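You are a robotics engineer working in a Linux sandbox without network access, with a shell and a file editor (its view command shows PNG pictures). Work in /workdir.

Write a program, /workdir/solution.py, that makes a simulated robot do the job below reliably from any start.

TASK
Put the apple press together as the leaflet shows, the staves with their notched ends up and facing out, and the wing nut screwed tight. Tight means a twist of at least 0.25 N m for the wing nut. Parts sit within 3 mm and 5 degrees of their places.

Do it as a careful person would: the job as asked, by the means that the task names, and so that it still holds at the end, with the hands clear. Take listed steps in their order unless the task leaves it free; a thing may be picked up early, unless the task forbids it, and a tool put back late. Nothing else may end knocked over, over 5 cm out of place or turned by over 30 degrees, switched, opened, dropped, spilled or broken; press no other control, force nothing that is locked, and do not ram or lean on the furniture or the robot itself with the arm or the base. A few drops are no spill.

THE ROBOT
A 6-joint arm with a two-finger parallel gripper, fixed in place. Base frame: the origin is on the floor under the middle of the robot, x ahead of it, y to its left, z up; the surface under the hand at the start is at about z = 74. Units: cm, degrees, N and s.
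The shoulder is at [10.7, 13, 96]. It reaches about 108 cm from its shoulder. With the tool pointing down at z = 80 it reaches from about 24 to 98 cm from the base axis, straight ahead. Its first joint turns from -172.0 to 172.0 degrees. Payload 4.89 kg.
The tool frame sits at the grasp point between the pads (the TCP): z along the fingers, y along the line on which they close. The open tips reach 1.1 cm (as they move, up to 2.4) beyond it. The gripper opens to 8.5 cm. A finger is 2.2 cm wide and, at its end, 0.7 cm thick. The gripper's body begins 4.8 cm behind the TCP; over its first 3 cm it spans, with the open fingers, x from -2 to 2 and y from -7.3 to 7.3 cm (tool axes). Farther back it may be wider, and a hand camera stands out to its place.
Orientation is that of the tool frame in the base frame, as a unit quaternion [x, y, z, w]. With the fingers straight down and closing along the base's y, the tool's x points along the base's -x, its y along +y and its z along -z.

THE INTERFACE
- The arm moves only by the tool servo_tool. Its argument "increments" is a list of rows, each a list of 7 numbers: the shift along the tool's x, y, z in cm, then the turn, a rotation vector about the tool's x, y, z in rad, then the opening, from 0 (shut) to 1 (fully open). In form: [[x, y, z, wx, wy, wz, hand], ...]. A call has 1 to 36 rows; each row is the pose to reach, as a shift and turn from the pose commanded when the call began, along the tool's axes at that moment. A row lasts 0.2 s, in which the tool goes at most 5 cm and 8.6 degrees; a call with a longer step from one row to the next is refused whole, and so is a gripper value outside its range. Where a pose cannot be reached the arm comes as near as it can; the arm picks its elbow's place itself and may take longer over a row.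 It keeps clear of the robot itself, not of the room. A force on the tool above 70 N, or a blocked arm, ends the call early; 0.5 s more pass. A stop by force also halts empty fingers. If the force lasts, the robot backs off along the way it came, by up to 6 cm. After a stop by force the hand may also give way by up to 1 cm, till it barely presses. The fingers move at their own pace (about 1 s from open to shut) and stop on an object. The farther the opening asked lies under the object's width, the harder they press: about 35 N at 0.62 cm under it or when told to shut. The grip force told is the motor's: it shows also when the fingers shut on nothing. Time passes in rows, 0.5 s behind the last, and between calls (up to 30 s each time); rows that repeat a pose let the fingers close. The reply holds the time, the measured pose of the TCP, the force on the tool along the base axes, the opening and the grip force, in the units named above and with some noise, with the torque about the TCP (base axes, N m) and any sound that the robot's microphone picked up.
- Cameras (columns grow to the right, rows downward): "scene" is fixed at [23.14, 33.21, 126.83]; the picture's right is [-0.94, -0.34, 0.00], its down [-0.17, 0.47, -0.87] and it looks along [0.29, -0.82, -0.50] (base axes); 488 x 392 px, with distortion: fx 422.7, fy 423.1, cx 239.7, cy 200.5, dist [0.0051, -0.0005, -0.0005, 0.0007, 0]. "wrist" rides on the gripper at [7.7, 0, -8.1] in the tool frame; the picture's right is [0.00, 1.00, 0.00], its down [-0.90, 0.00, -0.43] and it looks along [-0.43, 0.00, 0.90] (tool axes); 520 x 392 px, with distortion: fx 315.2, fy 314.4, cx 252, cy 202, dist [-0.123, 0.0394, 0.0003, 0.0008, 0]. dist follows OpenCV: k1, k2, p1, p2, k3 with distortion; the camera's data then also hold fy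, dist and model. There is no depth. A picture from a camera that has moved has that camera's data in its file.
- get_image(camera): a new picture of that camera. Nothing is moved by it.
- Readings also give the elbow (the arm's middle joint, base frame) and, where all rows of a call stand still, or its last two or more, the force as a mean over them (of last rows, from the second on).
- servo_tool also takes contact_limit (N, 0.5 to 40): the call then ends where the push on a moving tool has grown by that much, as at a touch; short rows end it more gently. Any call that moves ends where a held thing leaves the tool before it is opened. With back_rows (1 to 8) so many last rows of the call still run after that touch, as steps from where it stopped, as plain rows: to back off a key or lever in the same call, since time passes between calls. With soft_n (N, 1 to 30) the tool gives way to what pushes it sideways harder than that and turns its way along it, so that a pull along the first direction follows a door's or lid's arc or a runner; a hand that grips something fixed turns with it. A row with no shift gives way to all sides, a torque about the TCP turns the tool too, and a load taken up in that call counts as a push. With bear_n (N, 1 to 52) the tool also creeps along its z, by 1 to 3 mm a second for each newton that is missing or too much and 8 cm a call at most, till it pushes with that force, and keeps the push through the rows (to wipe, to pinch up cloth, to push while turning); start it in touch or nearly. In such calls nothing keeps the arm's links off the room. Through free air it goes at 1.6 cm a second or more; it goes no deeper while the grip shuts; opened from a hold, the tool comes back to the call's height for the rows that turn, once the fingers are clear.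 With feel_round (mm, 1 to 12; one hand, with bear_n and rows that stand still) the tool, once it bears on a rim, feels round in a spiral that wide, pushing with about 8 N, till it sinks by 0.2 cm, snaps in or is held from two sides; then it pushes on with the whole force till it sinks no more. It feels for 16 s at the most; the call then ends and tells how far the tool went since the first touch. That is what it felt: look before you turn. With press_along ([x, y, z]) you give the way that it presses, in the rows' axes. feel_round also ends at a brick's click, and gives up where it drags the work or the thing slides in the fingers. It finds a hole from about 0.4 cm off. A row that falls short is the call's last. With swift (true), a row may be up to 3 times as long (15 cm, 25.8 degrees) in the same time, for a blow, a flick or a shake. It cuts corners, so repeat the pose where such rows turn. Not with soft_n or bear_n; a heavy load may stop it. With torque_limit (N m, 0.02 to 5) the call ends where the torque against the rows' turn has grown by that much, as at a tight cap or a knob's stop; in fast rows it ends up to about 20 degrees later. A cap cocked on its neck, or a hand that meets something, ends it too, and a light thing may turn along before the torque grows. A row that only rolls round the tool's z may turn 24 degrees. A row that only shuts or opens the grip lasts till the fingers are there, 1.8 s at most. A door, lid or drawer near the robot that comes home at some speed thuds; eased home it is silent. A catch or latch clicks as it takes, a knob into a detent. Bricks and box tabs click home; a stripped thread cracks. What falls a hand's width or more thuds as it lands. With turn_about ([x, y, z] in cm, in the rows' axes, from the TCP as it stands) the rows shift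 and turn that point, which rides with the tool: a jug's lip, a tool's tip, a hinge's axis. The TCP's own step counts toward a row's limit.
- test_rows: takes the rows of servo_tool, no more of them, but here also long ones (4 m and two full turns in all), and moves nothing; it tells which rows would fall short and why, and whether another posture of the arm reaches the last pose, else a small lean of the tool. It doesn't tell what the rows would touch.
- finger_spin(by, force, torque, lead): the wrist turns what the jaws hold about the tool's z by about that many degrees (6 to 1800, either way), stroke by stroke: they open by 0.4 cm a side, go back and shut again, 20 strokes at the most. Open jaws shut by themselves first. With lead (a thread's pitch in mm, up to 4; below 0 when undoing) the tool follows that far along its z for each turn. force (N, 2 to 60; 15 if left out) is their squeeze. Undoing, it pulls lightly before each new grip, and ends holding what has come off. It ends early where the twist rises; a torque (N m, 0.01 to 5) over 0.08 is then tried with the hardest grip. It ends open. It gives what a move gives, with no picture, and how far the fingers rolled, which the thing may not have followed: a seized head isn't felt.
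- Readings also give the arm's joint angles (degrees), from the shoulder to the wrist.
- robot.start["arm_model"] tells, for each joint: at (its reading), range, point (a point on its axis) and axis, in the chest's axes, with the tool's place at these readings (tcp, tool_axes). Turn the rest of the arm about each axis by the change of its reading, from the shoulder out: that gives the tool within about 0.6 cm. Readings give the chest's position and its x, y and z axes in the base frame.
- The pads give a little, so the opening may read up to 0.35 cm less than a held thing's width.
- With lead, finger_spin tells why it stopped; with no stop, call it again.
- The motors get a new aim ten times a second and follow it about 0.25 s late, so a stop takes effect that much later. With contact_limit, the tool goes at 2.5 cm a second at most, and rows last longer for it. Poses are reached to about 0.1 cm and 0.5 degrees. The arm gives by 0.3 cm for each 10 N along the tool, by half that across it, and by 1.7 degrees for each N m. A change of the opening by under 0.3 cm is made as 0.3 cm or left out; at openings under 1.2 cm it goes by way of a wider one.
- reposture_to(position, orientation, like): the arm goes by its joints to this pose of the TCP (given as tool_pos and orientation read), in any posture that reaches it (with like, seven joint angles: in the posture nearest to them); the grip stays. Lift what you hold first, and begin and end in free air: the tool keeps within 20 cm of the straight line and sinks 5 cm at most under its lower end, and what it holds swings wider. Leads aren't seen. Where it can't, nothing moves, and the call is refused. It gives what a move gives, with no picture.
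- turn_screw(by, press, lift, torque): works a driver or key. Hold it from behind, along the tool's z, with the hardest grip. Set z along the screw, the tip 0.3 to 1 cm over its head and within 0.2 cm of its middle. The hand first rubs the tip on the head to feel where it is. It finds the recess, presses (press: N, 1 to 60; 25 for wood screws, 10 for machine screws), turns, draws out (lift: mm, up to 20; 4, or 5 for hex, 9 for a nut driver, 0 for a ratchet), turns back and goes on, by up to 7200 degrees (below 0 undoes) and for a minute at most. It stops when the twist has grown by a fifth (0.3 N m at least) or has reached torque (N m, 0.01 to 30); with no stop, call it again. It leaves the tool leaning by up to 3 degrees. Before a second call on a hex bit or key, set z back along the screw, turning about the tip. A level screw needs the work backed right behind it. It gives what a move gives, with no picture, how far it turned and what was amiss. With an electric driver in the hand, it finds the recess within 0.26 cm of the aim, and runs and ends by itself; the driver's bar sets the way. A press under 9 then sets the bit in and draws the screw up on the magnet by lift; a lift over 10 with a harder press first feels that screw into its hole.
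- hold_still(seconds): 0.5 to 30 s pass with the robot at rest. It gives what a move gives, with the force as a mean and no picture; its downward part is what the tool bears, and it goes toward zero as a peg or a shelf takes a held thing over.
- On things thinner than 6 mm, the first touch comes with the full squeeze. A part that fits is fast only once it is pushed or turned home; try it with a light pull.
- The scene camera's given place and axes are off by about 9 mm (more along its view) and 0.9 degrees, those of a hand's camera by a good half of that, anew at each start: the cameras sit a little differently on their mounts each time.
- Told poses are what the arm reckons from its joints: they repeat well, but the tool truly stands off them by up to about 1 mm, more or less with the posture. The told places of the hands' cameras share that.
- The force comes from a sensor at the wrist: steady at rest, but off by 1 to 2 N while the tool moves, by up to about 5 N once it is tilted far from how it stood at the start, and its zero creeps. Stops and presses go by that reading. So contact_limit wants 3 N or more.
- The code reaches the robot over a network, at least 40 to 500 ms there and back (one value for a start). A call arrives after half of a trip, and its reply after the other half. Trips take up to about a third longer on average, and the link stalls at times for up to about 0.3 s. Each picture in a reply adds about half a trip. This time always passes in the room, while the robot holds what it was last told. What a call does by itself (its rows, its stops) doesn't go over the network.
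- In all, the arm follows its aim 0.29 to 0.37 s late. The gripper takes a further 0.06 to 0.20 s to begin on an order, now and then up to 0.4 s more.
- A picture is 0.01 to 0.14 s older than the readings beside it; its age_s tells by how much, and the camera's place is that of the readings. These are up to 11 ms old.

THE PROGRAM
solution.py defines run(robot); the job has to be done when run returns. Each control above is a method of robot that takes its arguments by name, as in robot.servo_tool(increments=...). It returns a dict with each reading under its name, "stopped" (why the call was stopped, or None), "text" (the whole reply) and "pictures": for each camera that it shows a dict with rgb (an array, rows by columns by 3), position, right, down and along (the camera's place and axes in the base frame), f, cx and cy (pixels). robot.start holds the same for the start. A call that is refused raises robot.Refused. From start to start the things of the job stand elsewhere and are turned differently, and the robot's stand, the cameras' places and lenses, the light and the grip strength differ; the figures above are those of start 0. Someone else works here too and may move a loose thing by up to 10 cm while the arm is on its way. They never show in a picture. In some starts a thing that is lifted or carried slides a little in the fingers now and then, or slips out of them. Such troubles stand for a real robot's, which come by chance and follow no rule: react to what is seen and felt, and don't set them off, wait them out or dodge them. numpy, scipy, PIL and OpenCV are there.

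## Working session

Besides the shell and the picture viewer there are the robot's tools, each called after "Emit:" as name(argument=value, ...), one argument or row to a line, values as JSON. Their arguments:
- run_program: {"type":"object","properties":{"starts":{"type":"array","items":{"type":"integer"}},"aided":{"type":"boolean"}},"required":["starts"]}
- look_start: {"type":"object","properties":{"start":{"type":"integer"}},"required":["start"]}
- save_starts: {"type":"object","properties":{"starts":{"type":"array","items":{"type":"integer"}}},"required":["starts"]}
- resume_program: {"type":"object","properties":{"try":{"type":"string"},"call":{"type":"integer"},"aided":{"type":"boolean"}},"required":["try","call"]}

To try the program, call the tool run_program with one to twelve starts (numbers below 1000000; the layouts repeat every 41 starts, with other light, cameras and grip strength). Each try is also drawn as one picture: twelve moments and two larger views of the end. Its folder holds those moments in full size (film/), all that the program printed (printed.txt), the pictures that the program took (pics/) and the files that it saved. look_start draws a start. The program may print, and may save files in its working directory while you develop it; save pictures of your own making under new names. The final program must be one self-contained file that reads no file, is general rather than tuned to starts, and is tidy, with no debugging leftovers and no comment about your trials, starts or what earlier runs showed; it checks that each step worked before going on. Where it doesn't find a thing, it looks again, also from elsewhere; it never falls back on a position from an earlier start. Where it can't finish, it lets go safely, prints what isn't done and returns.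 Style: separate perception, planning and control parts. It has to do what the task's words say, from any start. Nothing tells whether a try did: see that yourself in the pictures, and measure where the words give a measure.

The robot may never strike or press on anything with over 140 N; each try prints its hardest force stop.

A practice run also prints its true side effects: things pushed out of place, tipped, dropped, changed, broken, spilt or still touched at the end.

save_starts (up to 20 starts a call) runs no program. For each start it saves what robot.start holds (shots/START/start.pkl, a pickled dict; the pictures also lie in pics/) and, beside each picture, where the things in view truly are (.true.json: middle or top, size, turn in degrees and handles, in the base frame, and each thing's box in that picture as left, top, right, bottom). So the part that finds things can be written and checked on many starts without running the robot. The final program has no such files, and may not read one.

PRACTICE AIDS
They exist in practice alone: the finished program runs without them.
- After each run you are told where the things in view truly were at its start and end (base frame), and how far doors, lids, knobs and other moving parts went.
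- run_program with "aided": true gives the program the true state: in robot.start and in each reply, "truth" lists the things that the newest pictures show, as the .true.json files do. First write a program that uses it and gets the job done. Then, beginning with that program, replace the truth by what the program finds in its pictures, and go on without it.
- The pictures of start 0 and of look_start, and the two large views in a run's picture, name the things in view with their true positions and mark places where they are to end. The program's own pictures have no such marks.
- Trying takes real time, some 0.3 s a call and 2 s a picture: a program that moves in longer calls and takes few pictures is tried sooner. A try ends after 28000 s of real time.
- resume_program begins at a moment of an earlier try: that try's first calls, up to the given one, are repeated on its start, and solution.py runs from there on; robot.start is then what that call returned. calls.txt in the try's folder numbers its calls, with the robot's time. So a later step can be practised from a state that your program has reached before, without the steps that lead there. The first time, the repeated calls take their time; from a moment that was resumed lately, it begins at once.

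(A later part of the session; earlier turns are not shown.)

```bash
cd /workdir; cat dev/src/c_pictures.py
```

```text
# =============================================================================
# Perception: pictures, colours and the fitting of shapes to edges
# =============================================================================

# Hue is (G - B) / (R - B) and saturation (R - B) / R, with the table taken as grey.
# Each colour: the ranges of hue and of saturation that belong to it.
COLOURS = {
    "red": ((-0.15, 0.18), (0.30, 1.10)),
    "walnut": ((0.325, 0.44), (0.30, 0.64)),
    "oak": ((0.385, 0.535), (0.45, 0.90)),
    "beech": ((0.44, 0.60), (0.36, 0.68)),
    "pine": ((0.555, 0.70), (0.24, 0.52)),
    "brass": ((0.53, 1.10), (0.20, 1.10)),
    "floor": ((0.20, 0.335), (0.40, 0.80)),
}


def step(values, edge, width):
    return np.clip((values - edge) / width + 0.5, 0, 1)


def sample(image, pixels):
    """The image's values at pixel positions (any leading shape), interpolated."""
    where = np.ascontiguousarray(pixels.reshape(-1, 2), np.float32)
    padded = np.zeros((-(-len(where) // 1024) * 1024 or 1024, 2), np.float32)
    padded[:len(where)] = where
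    values = cv2.remap(image, padded.reshape(-1, 1024, 2), None, cv2.INTER_LINEAR, borderMode=cv2.BORDER_REPLICATE)
    return values.reshape(-1, *image.shape[2:])[:len(where)].reshape(*pixels.shape[:-1], *image.shape[2:])


def dark_spots(image):
    """Where the image has small round dark spots."""
    logarithm, found = np.log(image + 0.1), 0
    for size in (0.8, 2.0, 3.5):
        smooth = cv2.GaussianBlur(logarithm, (0, 0), size)
        xx, yy, xy = (cv2.Sobel(smooth, -1, a, b) / 4 for a, b in ((2, 0), (0, 2), (1, 1)))
        found = np.maximum(found, (size ** 2 + 1) * ((xx + yy) / 2 - 1.5 * np.hypot((xx - yy) / 2, xy)))
    return step(found, 0.04, 0.04)


class Eye:
    """What is known of the hand's camera: where it sits and what it takes for grey."""

    def __init__(self):
        self.mount = CAMERA_MOUNT.copy()
        self.grey = None

    def balance(self, images):
        pixels = np.concatenate([image[:240:3, ::3].reshape(-1, 3) for image in images]).astype(float) + 1
        pixels = pixels[(pixels.min(1) > 0.72 * pixels.max(1)) & (pixels.max(1) > 70) & (pixels.max(1) < 245)]
        tint = np.log(pixels / pixels[:, 1:2])
        middle = np.median(tint, 0)
        for reach in (0.06, 0.04, 0.03, 0.03):
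            middle = np.median(tint[np.abs(tint - middle).max(1) < reach], 0)
        self.grey = np.exp(middle)


class Picture:
    """A picture of the hand's camera, with the pose of the tool when it was taken and what it held."""

    def __init__(self, data, eye, opening, load=None):
        self.eye, self.opening, self.load, self.raw = eye, opening, load, np.asarray(data["rgb"])
        axes = np.array([data["right"], data["down"], data["along"]], float).T
        self.tool = frame(Rotation.from_matrix(axes).as_matrix(), data["position"]) @ inverse(CAMERA_MOUNT)
        self.focal = np.array([data["f"], data.get("fy", data["f"])], float)
        self.centre = np.array([data["cx"], data["cy"]], float)
        self.distortion = np.array(data.get("dist", np.zeros(5)), float)
        self.size = np.array(self.raw.shape[1::-1])
        self.maps = {}

    @property
    def camera(self):
        return self.tool @ self.eye.mount

    def lens(self, points):
        """Pixels of points given in the camera's axes; far off for those out of view."""
        depth = np.maximum(points[..., 2], 1e-3)
        x, y = np.clip(points[..., 0] / depth, -1.6, 1.6), np.clip(points[..., 1] / depth, -1.6, 1.6)
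        k1, k2, p1, p2, k3 = self.distortion
        r = x * x + y * y
        bulge = 1 + r * (k1 + r * (k2 + r * k3))
        u = x * bulge + 2 * p1 * x * y + p2 * (r + 2 * x * x)
        v = y * bulge + p1 * (r + 2 * y * y) + 2 * p2 * x * y
        return np.stack([u, v], -1) * self.focal + self.centre

    def project(self, points):
        return self.lens(carry(inverse(self.camera), points))

    def within(self, pixels, margin=2):
        return ((pixels > margin) & (pixels < self.size - 1 - margin)).all(-1)

    def shows(self, pixels):
        """Whether pixels lie in the picture, clear of the fingers and their load."""
        return self.within(pixels) & (sample(self.map("hand"), pixels) < 0.5)

    def paint(self, shape, pose, mask=None):
        """The mask of a shape whose pose is given in the base frame."""
        mask = np.zeros(self.size[::-1], np.float32) if mask is None else mask
        view = inverse(self.camera) @ pose
        for solid in shape.solids:
            points = carry(view, np.r_[solid.corners, spread(solid.starts, solid.ends, 1.5)[0]])
            points = points[points[:, 2] > 1]
            if len(points) > 2:
                hull = cv2.convexHull(np.round(self.lens(points) * 8).astype(np.int32))
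                cv2.fillConvexPoly(mask, hull, 1.0, shift=3)
        return mask

    def map(self, name):
        if name not in self.maps:
            self.maps[name] = self.make_map(name).astype(np.float32)
        return self.maps[name]

    def make_map(self, name):
        if name in ("fingers", "hand"):
            mask = self.paint(make_hand(round(min(self.opening, WIDEST), 1)), self.tool)
            if name == "hand" and self.load:
                self.paint(self.load.shape, self.tool @ self.load.pose, mask)
            return cv2.dilate(mask, np.ones((9, 9), np.uint8))
        if name == "rgb":
            rgb = self.raw / self.eye.grey
            level = rgb[:250:2, ::2].reshape(-1, 3)
            level = level[(np.ptp(level, axis=1) < 0.07 * level[:, 1]) & (level[:, 1] > 55), 1]
            return rgb / (np.median(level) if len(level) > 500 else 125.0)
        red, green, blue = cv2.split(cv2.GaussianBlur(self.map("rgb"), (0, 0), 0.7))
        saturation = (red - blue) / (red + 0.02)
        grey = 1 - step(np.abs(saturation), 0.2, 0.1)
        if name == "iron":
            ground = cv2.blur(cv2.morphologyEx(green, cv2.MORPH_CLOSE, np.ones((35, 35), np.uint8)), (15, 15))
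            return grey * (1 - step(green / ground.clip(0.6, 1.1), 0.70, 0.2))
        if name == "steel":
            return grey * cv2.dilate(dark_spots(green), np.ones((5, 5), np.uint8))
        if name == "table":
            return (1 - step(np.abs(saturation), 0.06, 0.03)) * step(green, 0.55, 0.1)
        if name == "paper":
            return step(saturation, 0.055, 0.03) * (1 - step(saturation, 0.2, 0.04)) * step(green, 1.05, 0.15)
        if name == "empty":
            return np.maximum(self.map("table"), cv2.erode(self.map("floor"), np.ones((3, 3), np.uint8)))
        (hue_low, hue_high), (low, high) = COLOURS[name]
        hue = (green - blue) / np.maximum(red - blue, 0.02)
        glare = step(self.raw[..., :2].min(2), 238.0, 12) * (name == "brass")
        return np.maximum(glare, step(hue, hue_low, 0.04) * (1 - step(hue, hue_high, 0.04))
                          * step(saturation, low, 0.08) * (1 - step(saturation, high, 0.08)) * step(red, 0.13, 0.06))


LONG_EDGE = 8  # the errors along one straight edge go together, so it is worth only so many points


class Edges:
    """The edges of a thing in one picture: where its shape puts them, and where they are seen."""

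    def __init__(self, picture, thing, reach, others=(), held=False):
        self.picture, self.thing, self.held = picture, thing, held
        view = self.view()
        eye = inverse(view)[:3, 3]
        spacing = 3.0 * np.linalg.norm(eye - thing.shape.middle) / picture.focal[0]
        points, tangent, outward, kind = thing.shape.edges(eye, spacing)
        pixels = picture.lens(carry(view, points))
        along = picture.lens(carry(view, points + 0.01 * unit(tangent))) - pixels
        keep = picture.within(pixels, 4) & (np.linalg.norm(along, axis=1) > 1e-3)
        along = along / np.maximum(np.linalg.norm(along, axis=1, keepdims=True), 1e-9)
        normal = along[:, ::-1] * [1, -1]
        out = picture.lens(carry(view, points + 0.01 * unit(outward))) - pixels
        normal *= np.where((normal * out).sum(1) < 0, -1, 1)[:, None]
        if not held:
            keep &= picture.shows(pixels)
        elif thing.shape is not PAD_MARKS:
            keep &= (sample(picture.map("fingers"), pixels) < 0.5) | (kind == CREASE)
        world = picture.camera @ view
        for other in others:
            if other is not thing and keep.any():
                relative = inverse(other.pose) @ world
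                keep[keep] = ~other.shape.hides(carry(relative, eye), carry(relative, points[keep]), 0.05)
        self.points, self.normal, self.kind = points[keep], normal[keep], kind[keep, None]
        self.worth = np.minimum(1, LONG_EDGE * spacing / np.linalg.norm(tangent[keep], axis=1))
        self.seen, self.weight = self.search(pixels[keep], along[keep], reach)

    def view(self):
        """The thing's pose in the camera's axes; a held thing's pose is in the tool's frame."""
        camera = self.picture.eye.mount if self.held else self.picture.camera
        return inverse(camera) @ self.thing.pose

    def search(self, pixels, along, reach):
        """Looks across each expected edge for a change of colour of the right kind."""
        if not len(pixels):
            return pixels, np.zeros(0)
        offsets = np.arange(-reach - 2, reach + 2.01, 0.5)
        lines = pixels[:, None] + offsets[:, None] * self.normal[:, None]
        picture, colour = self.picture, self.thing.shape.colour
        rgb = sum(sample(picture.map("rgb"), lines + side * along[:, None]) for side in (-0.7, 0.7)) / 2
        slope = (rgb[:, 2:] - rgb[:, :-2])[:, 3:-3]
        strength = np.linalg.norm(slope, axis=2)
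        score = np.where(self.kind == CREASE, strength, np.maximum(-slope @ [0.7, 0.5, 0.3], 0))
        if (self.kind == OUTLINE).any():
            belongs = sample(picture.map(colour), lines)
            leaves = np.clip(belongs[:, :-8] - belongs[:, 8:], 0, 1)
            outline = strength * leaves
            if colour == "iron":
                outline = np.maximum(outline, slope.mean(2))
            if colour == "brass" and self.held:
                outline = strength
            score = np.where(self.kind == OUTLINE, outline, score)
        strength = np.where(self.kind == SHADE, score, strength)
        peak = np.zeros(score.shape, bool)
        peak[:, 1:-1] = (strength[:, 1:-1] >= strength[:, :-2]) & (strength[:, 1:-1] > strength[:, 2:])
        offsets = offsets[4:-4]
        rank = np.sqrt(score) * peak * np.exp(-0.5 * (offsets / (0.8 * reach)) ** 2)
        best = np.clip(rank.argmax(1), 1, len(offsets) - 2)
        rows = np.arange(len(best))
        before, at, after = (strength[rows, best + k] for k in (-1, 0, 1))
        finer = np.clip(0.5 * (before - after) / np.minimum(before - 2 * at + after, -1e-6), -0.5, 0.5)
        weight = step(score[rows, best] * peak[rows, best], 0.06, 0.06)
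        return pixels + (offsets[best] + 0.5 * finer)[:, None] * self.normal, weight

    def misfit(self):
        return ((self.picture.lens(carry(self.view(), self.points)) - self.seen) * self.normal).sum(1)

    def slopes(self):
        """How the misfit changes with a twist of the thing and with one of the camera."""
        view = self.view()
        inside = carry(view, self.points)
        at = self.picture.lens(inside)
        slope = np.stack([((self.picture.lens(inside + 1e-3 * axis) - at) * self.normal).sum(1) / 1e-3
                          for axis in np.eye(3)], 1)
        local = slope @ view[:3, :3]
        return np.c_[local, np.cross(self.points, local)], -np.c_[slope, np.cross(inside, slope)]

    def agreement(self, tolerance=1.0):
        """The number of edge points that are seen where the shape puts them, and of all.

        Of a held thing the long edges count for less, for they look the same when it slides.
        """
        worth = self.worth if self.held else np.ones(len(self.points))
        return ((np.abs(self.misfit()) < tolerance) * self.weight) @ worth, worth.sum()


STANDING = np.array([3.0, 3.0, 0.003, 0.0005, 0.0005, 0.5])
ANY_WAY = np.array([2.0, 2.0, 2.0, 0.3, 0.3, 0.3])
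MOUNT_PLAY = np.array([0.5, 0.5, 0.5, 0.012, 0.012, 0.012])
EDGE_NOISE = 1.0


def fit(thing, pictures, play=STANDING, reaches=(8, 4, 2.5, 2), others=(), held=False, pivot=None, calibrate=False):
    """Moves the thing until its edges lie on those in the pictures.

    play is how far it may be off along and about the axes that its pose is given in (turning
    about pivot); with calibrate the camera's mount is found as well.  Returns the share of its edges that is then seen in place.
    """
    eye, prior = pictures[0].eye, thing.pose.copy()
    axes = np.kron(np.eye(4), prior[:3, :3])
    axes[6:, 6:] = np.eye(6)
    axes[:3, 3:6] = prior[:3, :3] @ np.cross(thing.shape.middle if pivot is None else pivot, np.eye(3))
    firmness = axes.T @ np.diag(1 / np.r_[play, MOUNT_PLAY if calibrate else np.full(6, 1e-6)] ** 2) @ axes
    for reach in reaches:
        found = [Edges(picture, thing, reach, others, held) for picture in pictures]
        found = [edges for edges in found if len(edges.points)]
        marks = [Edges(picture, Thing(PAD_MARKS, np.eye(4)), reach, held=True) for picture in pictures[:3 * calibrate]]
        for scale in (0.5 * reach, 0.35 * reach, 0.25 * reach):
            off = np.r_[to_twist(inverse(prior) @ thing.pose), to_twist(inverse(CAMERA_MOUNT) @ eye.mount) * calibrate]
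            normal, right = firmness, firmness @ off
            for edges in found + marks:
                misfit, slopes = edges.misfit(), np.hstack(edges.slopes())
                slopes[:, :6] *= edges.thing is thing
                weight = edges.weight * edges.worth / (1 + (misfit / scale) ** 2) ** 2 / EDGE_NOISE ** 2
                normal = normal + slopes.T @ (slopes * weight[:, None])
                right = right + slopes.T @ (misfit * weight)
            change = -np.linalg.solve(normal, right)
            thing.pose = thing.pose @ from_twist(change[:6])
            if calibrate:
                eye.mount = eye.mount @ from_twist(change[6:])
    good, total = np.sum([edges.agreement() for edges in found] + [(0, 0)], axis=0)
    return good / max(total, 25)
```

```bash
cd /workdir; cat dev/src/d_find.py
```

```text
# =============================================================================
# Perception: finding things on the table
# =============================================================================

AREA = np.array([(-25.0, -125.0), (130.0, 125.0)])
ROBOT_FOOT = 60.0
LAYERS = np.array([0.4, 1.1, 1.9, 3.2, 5.0, 7.0, 8.8, 10.3])


def aim_of(camera):
    """The point just over the table at which a fixed camera looks."""
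    eye, along = np.array(camera["position"]), np.array(camera["along"])
    return eye + along * (TABLE + 6 - eye[2]) / along[2]


def resting(shape, tilt=np.eye(4)):
    """The shape, tilted so, on the table with its middle over the origin."""
    middle, lowest = carry(tilt, shape.middle), carry(tilt, shape.corners)[:, 2].min()
    return shift(-middle[0], -middle[1], TABLE - lowest) @ tilt


class Volume:
    """A grid over a stretch of the table, and where each of its points lies in some pictures."""

    def __init__(self, pictures, low, high, layers=LAYERS, cell=0.5):
        self.low, self.cell, self.layers = np.array(low, float), cell, layers
        self.points = grid(*(np.arange(a, b, cell) for a, b in zip(low, high)), [TABLE])[:, :, 0].astype(np.float32)
        self.views, self.made = [], {}
        for picture in pictures:
            rough = self.points[::8, ::8]
            inside = np.any([picture.within(picture.project(rough + z * UP), -60) for z in layers[[0, -1]]], 0)
            if inside.any():
                window = tuple(slice(max(8 * index.min() - 8, 0), 8 * index.max() + 8) for index in np.nonzero(inside))
                pixels = np.array([picture.project(self.points[window] + z * UP) for z in layers], np.float32)
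                self.views.append((picture, (slice(None), *window), pixels, picture.shows(pixels)))
        self.count = self.votes(lambda picture: np.ones(picture.size[::-1], np.float32))

    def votes(self, map_of):
        """At each point, the sum over the pictures of a map's value."""
        total = np.zeros((len(self.layers), *self.points.shape[:2]), np.float32)
        for picture, window, pixels, shown in self.views:
            total[window] += sample(map_of(picture), pixels) * shown
        return total

    def evidence(self, colour):
        """Near 1 where all pictures show the colour; below zero where they show the bare table."""
        if colour not in self.made:
            votes = self.votes(lambda picture: picture.map(colour))
            if colour != "steel":
                votes -= self.votes(lambda picture: picture.map("empty") * (1 - picture.map(colour)))
            self.made[colour] = votes / (self.count + 0.3)
        return self.made[colour]

    def candidates(self, shape, rest, headings, count):
        """The likeliest poses of a shape that lies on the table as rest says."""
        evidence = self.evidence(shape.colour)
        span = np.arange(-1, 1.001, 1 / np.ceil((shape.radius + 2) / self.cell))
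        span *= self.cell / (span[1] - span[0])
        scores = np.zeros((len(headings), *evidence.shape[1:]), np.float32)
        for score, heading in zip(scores, headings):
            around = carry(inverse(turn("z", heading) @ rest), grid(span, span, TABLE + self.layers))
            distance = shape.distance(around)
            inside = (distance < 0.15) & (distance > -3.0)
            shell = (distance > 0.8) & (distance < 2.0) & inside.any((0, 1))
            for k in np.nonzero(inside.any((0, 1)))[0]:
                score += cv2.filter2D(evidence[k], -1, np.float32(inside[..., k] / inside.sum()))
                score -= cv2.filter2D(evidence[k].clip(0), -1, np.float32(0.7 * shell[..., k] / shell.sum()))
        best, found = scores.max(0), []
        peaks = np.argwhere((best == ndimage.maximum_filter(best, 5)) & (best > 0.08))
        for i, j in peaks[np.argsort(-best[tuple(peaks.T)])][:count]:
            found.append(flat(*self.points[i, j, :2], headings[scores[:, i, j].argmax()], 0) @ rest)
        return found


def belied(thing, pictures, others, least):
    """Whether the pictures should show the thing well, but have less than a share of its edges in place."""
    good, total = np.sum([Edges(picture, thing, 3, others).agreement(2) for picture in pictures] + [(0, 0)], axis=0)
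    log("    support %s %.2f of %d" % (thing.shape.name, good / max(total, 1), total))  #D
    return total > 50 and good < least * total


def in_view(thing, pictures):
    return [picture for picture in pictures if picture.within(picture.project(thing.middle), -40)]


def spun(pose, shape, degrees):
    """The pose turned about the upright through the shape's middle."""
    middle = shift(*carry(pose, shape.middle))
    return middle @ turn("z", degrees) @ inverse(middle) @ pose


def turned_about_middle(shape, axis, degrees):
    return shift(*shape.middle) @ turn(axis, degrees) @ shift(*-shape.middle)


def best_fit(shape, poses, pictures, others=(), reaches=(5, 3, 2), play=STANDING):
    """Fits the shape from each pose; returns the best thing, and the share of its edges that is seen."""
    fits = []
    for pose in poses:
        thing = Thing(shape, pose)
        showing = in_view(thing, pictures)
        fits.append((thing, fit(thing, showing, play, reaches, others) if showing else 0))
    return max(fits, key=lambda found: found[1], default=(None, 0))


def room_at(points, things):
    """The distance of each point from the nearest of the things; below zero inside one."""
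    distances = [thing.shape.distance(carry(inverse(thing.pose), points)) for thing in things]
    return np.min(distances, 0) if things else np.full(points.shape[:-1], 99.0)


def overlaps(thing, others):
    inner = (thing.shape.corners + thing.shape.middle) / 2
    return room_at(carry(thing.pose, np.r_[inner, thing.shape.middle[None]]), others).min() < -0.1


Look = namedtuple("Look", "headings spins reaches")
ROUND, TWOFOLD, ALL_WAYS = (0,), range(0, 180, 10), range(0, 360, 10)
LOOKS = {
    LEAFLET: Look(range(0, 360, 6), (0, 180), (25, 15, 8, 4, 2)),
    HOLDER: Look(TWOFOLD, (0,), (8, 5, 3, 2)),
    FOLLOWER: Look(ROUND, (0,), (6, 3, 2)),
    BLOCK: Look(TWOFOLD, (0,), (6, 3, 2)),
    HOOP: Look(TWOFOLD, (0, -7, 7, -14, 14), (6, 4, 3, 2)),
    STRAINER: Look(ROUND, (0, 11, 22, 33), (5, 3, 2)),
    COLLAR: Look(ROUND, (0,), (6, 3, 2)),
    NUT: Look(ALL_WAYS, (0, 180), (6, 3, 2)),
    STAVE: Look(TWOFOLD, (0, -20, 20, 180, 160, 200), (6, 4, 3, 2)),
}


def usual_rest(shape):
    return resting(shape, turn("x", 90 * (shape is NUT)))


def find(shape, volume, pictures, others, number=1, least=0.4):
    """Finds up to a number of things of one shape, at rest on the table, that are not among the others."""
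    look, found, kept = LOOKS[shape], [], []
    for pose in volume.candidates(shape, usual_rest(shape), look.headings, 2 * number + 3):
        if not overlaps(Thing(shape, pose), others):
            poses = [spun(pose, shape, degrees) for degrees in look.spins]
            found.append(best_fit(shape, poses, pictures, others, look.reaches))
    for thing, share in sorted(found, key=lambda pair: -pair[1]):
        if share > least and len(kept) < number and not overlaps(thing, [*others, *kept]):
            kept.append(thing)
    return kept


def promise(picture, shape, others):
    """A map: 1 where the shape's colour shows and no known thing explains it, below 0 where the shape can't be."""
    explained, covered = picture.map("hand").copy(), picture.map("hand").copy()
    for thing in others:
        mask = picture.paint(thing.shape, thing.pose)
        alike = thing.shape.colour in (shape.colour, "paper")
        covered = np.maximum(covered, mask)
        explained = np.maximum(explained, mask if alike else mask * (picture.map(thing.shape.colour) > 0.3))
    colour = picture.map(shape.colour)
    if shape.colour == "steel":
        colour = cv2.morphologyEx(colour, cv2.MORPH_CLOSE, np.ones((13, 13), np.uint8))
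    else:
        colour = np.where(cv2.dilate(explained, np.ones((5, 5), np.uint8)) > 0, np.minimum(colour, 0), colour)
    away = cv2.distanceTransform(np.uint8(np.maximum(picture.map(shape.colour), np.maximum(colour, covered)) < 0.5), cv2.DIST_L2, 3)
    return cv2.blur(colour, (3, 3)) - np.minimum(away / 4, 2)


OTHER_RESTS = {
    STAVE: [turn("y", 90), turn("y", -90), turn("x", 90), turn("x", -90), turn("x", 180)],
    STRAINER: [turn("x", 180)],
    FOLLOWER: [FOLLOWER_ON_SIDE],
    BLOCK: [turn("x", 90), turn("y", 90)],
    NUT: [np.eye(4), turn("x", -90)],
}


def rests_near(thing):
    """The poses in which a thing would be at rest on the table, about where it is and pointing as it does."""
    poses = []
    for rest in [usual_rest(thing.shape), *(resting(thing.shape, tilt) for tilt in OTHER_RESTS.get(thing.shape, ()))]:
        axis = turn("y", -90 * (abs(rest[2, 2]) < 0.7))
        heading = heading_of(thing.pose @ axis) - heading_of(rest @ axis)
        poses += [flat(*thing.middle[:2], heading + half, 0) @ rest for half in (0, 180)]
    return poses


class Hunt:
    """The search for one thing about a point, however it may lie."""

    def __init__(self, shape, pictures, others, point, clutter=()):
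        self.shape, self.pictures, self.others, self.area = shape, pictures, others, (point[:2] - 32, point[:2] + 32)
        self.maps = {picture: promise(picture, shape, others) for picture in pictures}
        self.skin = np.random.default_rng(0).permutation(np.concatenate([solid.skin(0.8) for solid in shape.solids]))[:80]
        self.volume = Volume(pictures, *self.area, np.arange(0.4, 24, 0.8), 0.8)
        self.cells = self.volume.points + self.volume.layers[:, None, None, None] * UP
        self.room = room_at(self.cells, [*others, *clutter])

    def worth(self, points):
        """How well sets of points cover the promise of the pictures and keep out of other things."""
        index = (points - self.cells[0, 0, 0])[..., [2, 0, 1]].reshape(-1, 3).T / self.volume.cell
        worth = 4 * ndimage.map_coordinates(self.room, index, order=1, mode="nearest").clip(-1, 0).reshape(points.shape[:-1])
        for picture, values in self.maps.items():
            pixels = picture.project(points)
            worth += sample(values, pixels) * picture.within(pixels) / len(self.maps)
        return worth.mean(-1)

    def swarm(self):
        """Poses of any tilt that have much worth, found by trial from the cells where the promise is greatest."""
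        random, skin = np.random.default_rng(0), self.skin - self.shape.middle
        votes = self.volume.votes(self.maps.get) * (self.room > 0.2)
        seeds = self.cells[votes > max(1.2, 0.6 * votes.max())]
        if not len(seeds):
            return []

        def rated(turns, middles):
            points = skin @ turns.swapaxes(-1, -2) + middles[..., None, :]
            lift = np.clip(TABLE - points[..., 2].min(-1), 0, None)[..., None] * UP
            return self.worth(points + lift[..., None, :]), turns, middles + lift

        turns = Rotation.from_quat(random.normal(size=(8000, 4))).as_matrix()
        anchors = np.einsum("ijk,ik->ij", turns, random.choice(skin, len(turns)))
        worth, turns, middles = rated(turns, random.choice(seeds, len(turns)) - anchors)
        best = np.argsort(-worth)[:40]
        turns, middles = turns[best], middles[best]
        for size in np.geomspace(1.0, 0.1, 24):
            steps = size * random.normal(size=(40, 24, 6)) * (np.arange(24) > 0)[:, None]
            nudges = Rotation.from_rotvec(0.3 * steps[..., 3:].reshape(-1, 3)).as_matrix().reshape(40, 24, 3, 3)
            tried = rated(nudges @ turns[:, None], middles[:, None] + 0.7 * steps[..., :3])
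            worth, turns, middles = (values[np.arange(40), tried[0].argmax(1)] for values in tried)
        poses = []
        for k in np.argsort(-worth):
            pose = frame(turns[k], middles[k]) @ shift(*-self.shape.middle)
            if not any(gap(pose, other)[0] < 1.5 and gap(pose, other)[1] < 25 for other in poses):
                poses.append(pose)
        return poses[:5]

    def fits(self, poses, play):
        """The fits from these poses that the pictures bear out and that rest on something, with their marks."""
        found = []
        for pose in poses:
            thing, share = best_fit(self.shape, [pose], self.pictures, self.others, (6, 4, 3, 2), play)
            points = carry(thing.pose, 0.9 * self.skin + 0.1 * self.shape.middle)
            worth, room = self.worth(points), np.minimum(room_at(points, self.others), points[:, 2] - TABLE)
            if share > 0.4 and worth > 0.08 and -0.7 < room.min() < 0.9:
                thing.play, thing.note = play, "%.2f %.2f %.2f" % (share, worth, room.min())  #D
                thing.play = play
                found.append((share + 0.2 * worth + 0.03 * thing.pose[2, 2] + 0.05 * (play is STANDING), thing))
        return sorted(found, key=lambda pair: -pair[0])

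    def result(self, guesses=()):
        """The thing, or None if it is not there."""
        shape, look = self.shape, LOOKS[self.shape]
        usual = Volume(self.pictures, *self.area).candidates(shape, usual_rest(shape), look.headings, 12)
        usual = [pose for pose in usual if not overlaps(Thing(shape, pose), self.others)][:2]
        usual = [spun(pose, shape, degrees) for pose in usual for degrees in look.spins]
        tilted = [*guesses, *self.swarm()]
        flips = [turned_about_middle(shape, axis, angle) for axis, angle in zip("xxyz", (0, 180, 180, 180))]
        nudges = [turned_about_middle(shape, axis, angle) for axis in "xyz" for angle in (-30, -12, 12, 30)]
        free = self.fits(usual + [pose @ flip for pose in tilted for flip in flips], ANY_WAY)
        leads = [thing for _, thing in free[:1]] + [Thing(shape, pose) for pose in tilted[:2]]
        lying = self.fits(usual + [pose for lead in leads for pose in rests_near(lead)], STANDING)
        for changes in (nudges, flips, nudges):
            if free and not (lying and lying[0][0] > 1.0):
                free = sorted(free + self.fits([free[0][1].pose @ change for change in changes], ANY_WAY), key=lambda pair: -pair[0])
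        mark, thing = max(lying + free, key=lambda pair: pair[0], default=(0, None))
        if thing:  #D
            log("  hunt %s %.2f" % (shape.name, mark), thing.middle, "down", thing.pose[2, :3], "free" * (thing.play is ANY_WAY), thing.note)  #D
        if thing and (thing.play is ANY_WAY or lean_of(thing.pose @ inverse(usual_rest(shape))) > 5):
            thing.askew = self.pictures
        return thing


FAST = np.array([0.08, 0.06, 0.08, 0.01, 0.01, 0.01])
SLACK = np.array([0.3, 0.06, 0.3, 0.01, 0.08, 0.01])


class Load(Thing):
    """A part between the fingers; its pose is in the tool's frame."""

    def __init__(self, shape, pose, width):
        super().__init__(shape, pose)
        self.width = width

    def turn_round(self, picture, others):
        """Turns a stave that is held by its head round, if that is what the picture shows; returns whether it is."""
        other = self.pose @ shift(STAVE_HEAD) @ turn("z", 180) @ shift(-STAVE_HEAD)
        shares = [fit(Thing(STAVE, pose), [picture], FAST, (3, 2), others, held=True) for pose in (self.pose, other)]
        if shares[1] > max(shares[0] + 0.1, 0.35):
            self.pose = other
        return self.pose is other

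    def follow(self, picture, others, doubt=1.0):
        """Follows the part if it has slid down or swung between the pads; returns the share of it that is seen.

        The fit is less exact than the pose known from the grasp, so a change has to be clear, by the doubt.
        """
        down = -picture.tool[2, :3] * [1, 0, 1]

        def sight(depth, angle, play, reaches):
            seen = Thing(self.shape, shift(*depth * down) @ turn("y", angle) @ self.pose)
            return fit(seen, [picture], play, reaches, others, held=True, pivot=inverse(self.pose)[:3, 3]), seen

        options = [(sight(0, 0, FAST, (3, 2))[0], self.pose)]
        for depth in np.arange(0.2, 1.7, 0.2):
            share, seen = sight(depth, 0, FAST, (4, 2))
            options.append((share - 0.05 * doubt, shift(*((seen.middle - self.middle) @ down) * down) @ self.pose))
        for depth, angle in itertools.product((0, 0.5), (0, -5, 5, -12, 12)):
            share, seen = sight(depth, angle, SLACK, (6, 3, 2))
            options.append((share - 0.15 * doubt, seen.pose))
        share, pose = max(options, key=lambda option: option[0])
        log("  held %.2f %.2f %.2f" % (options[0][0], max(o[0] for o in options[1:9]), max(o[0] for o in options[9:])), loc(self.pose, pose))  #D
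        self.pose = pose
        overlay("%04d_held" % picture.time, picture, [], [self], others)  #D
        return share


def table_in(pictures):
    """The upright prism over the table's top."""
    volume = Volume(pictures, *AREA, layers=np.ones(1), cell=2.0)
    bare = volume.votes(lambda picture: cv2.blur(picture.map("table"), (5, 5)))[0] > 0.6
    patches = ndimage.label(ndimage.binary_opening(bare, np.ones((3, 3))))[0]
    top = volume.points[patches == np.bincount(patches[patches > 0], minlength=2).argmax()]
    return Solid(np.r_[top - 50 * UP, top + 50 * UP])


class Clutter:
    """Whatever else stands on the table or behind it: the space that no picture shows as empty or as a known thing."""

    def __init__(self, pictures, known, table):
        self.cell, heights = 2.0, np.arange(1.0, 40, 2.0)
        volume = Volume(pictures, *AREA, layers=heights, cell=self.cell)

        def unexplained(picture):
            mask = picture.map("empty").copy()
            for thing in known:
                picture.paint(thing.shape, thing.pose, mask)
            return 1 - cv2.dilate(cv2.blur(mask, (3, 3)), np.ones((7, 7), np.uint8))

        empty = volume.votes(lambda picture: cv2.blur(picture.map("empty"), (7, 7))) > 0.8
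        foot = (volume.votes(unexplained)[0] > 0.6) & ~empty[0]
        reach = np.linalg.norm(volume.points[..., :2], axis=2, keepdims=True).clip(1)
        nearer = volume.points * (1 - 12 * np.array([1, 1, 0]) / reach)
        foot &= (np.minimum(table.distance(volume.points), table.distance(nearer)) < -1) & (reach[..., 0] > ROBOT_FOOT)
        filled = ndimage.binary_opening(foot, np.ones((2, 2))) & ~np.logical_or.accumulate(empty, 0)
        filled[0, 0, 0] = True
        self.field = (ndimage.distance_transform_edt(~filled) - 1) * self.cell
        self.origin = np.array([TABLE + heights[0], *AREA[0]])

    def distance(self, points):
        index = (points[..., [2, 0, 1]] - self.origin) / self.cell
        above = np.maximum(index[..., 0] - len(self.field) + 1, 0) * self.cell
        found = ndimage.map_coordinates(self.field, index.reshape(-1, 3).T, order=1, mode="nearest")
        return found.reshape(above.shape) + above
```

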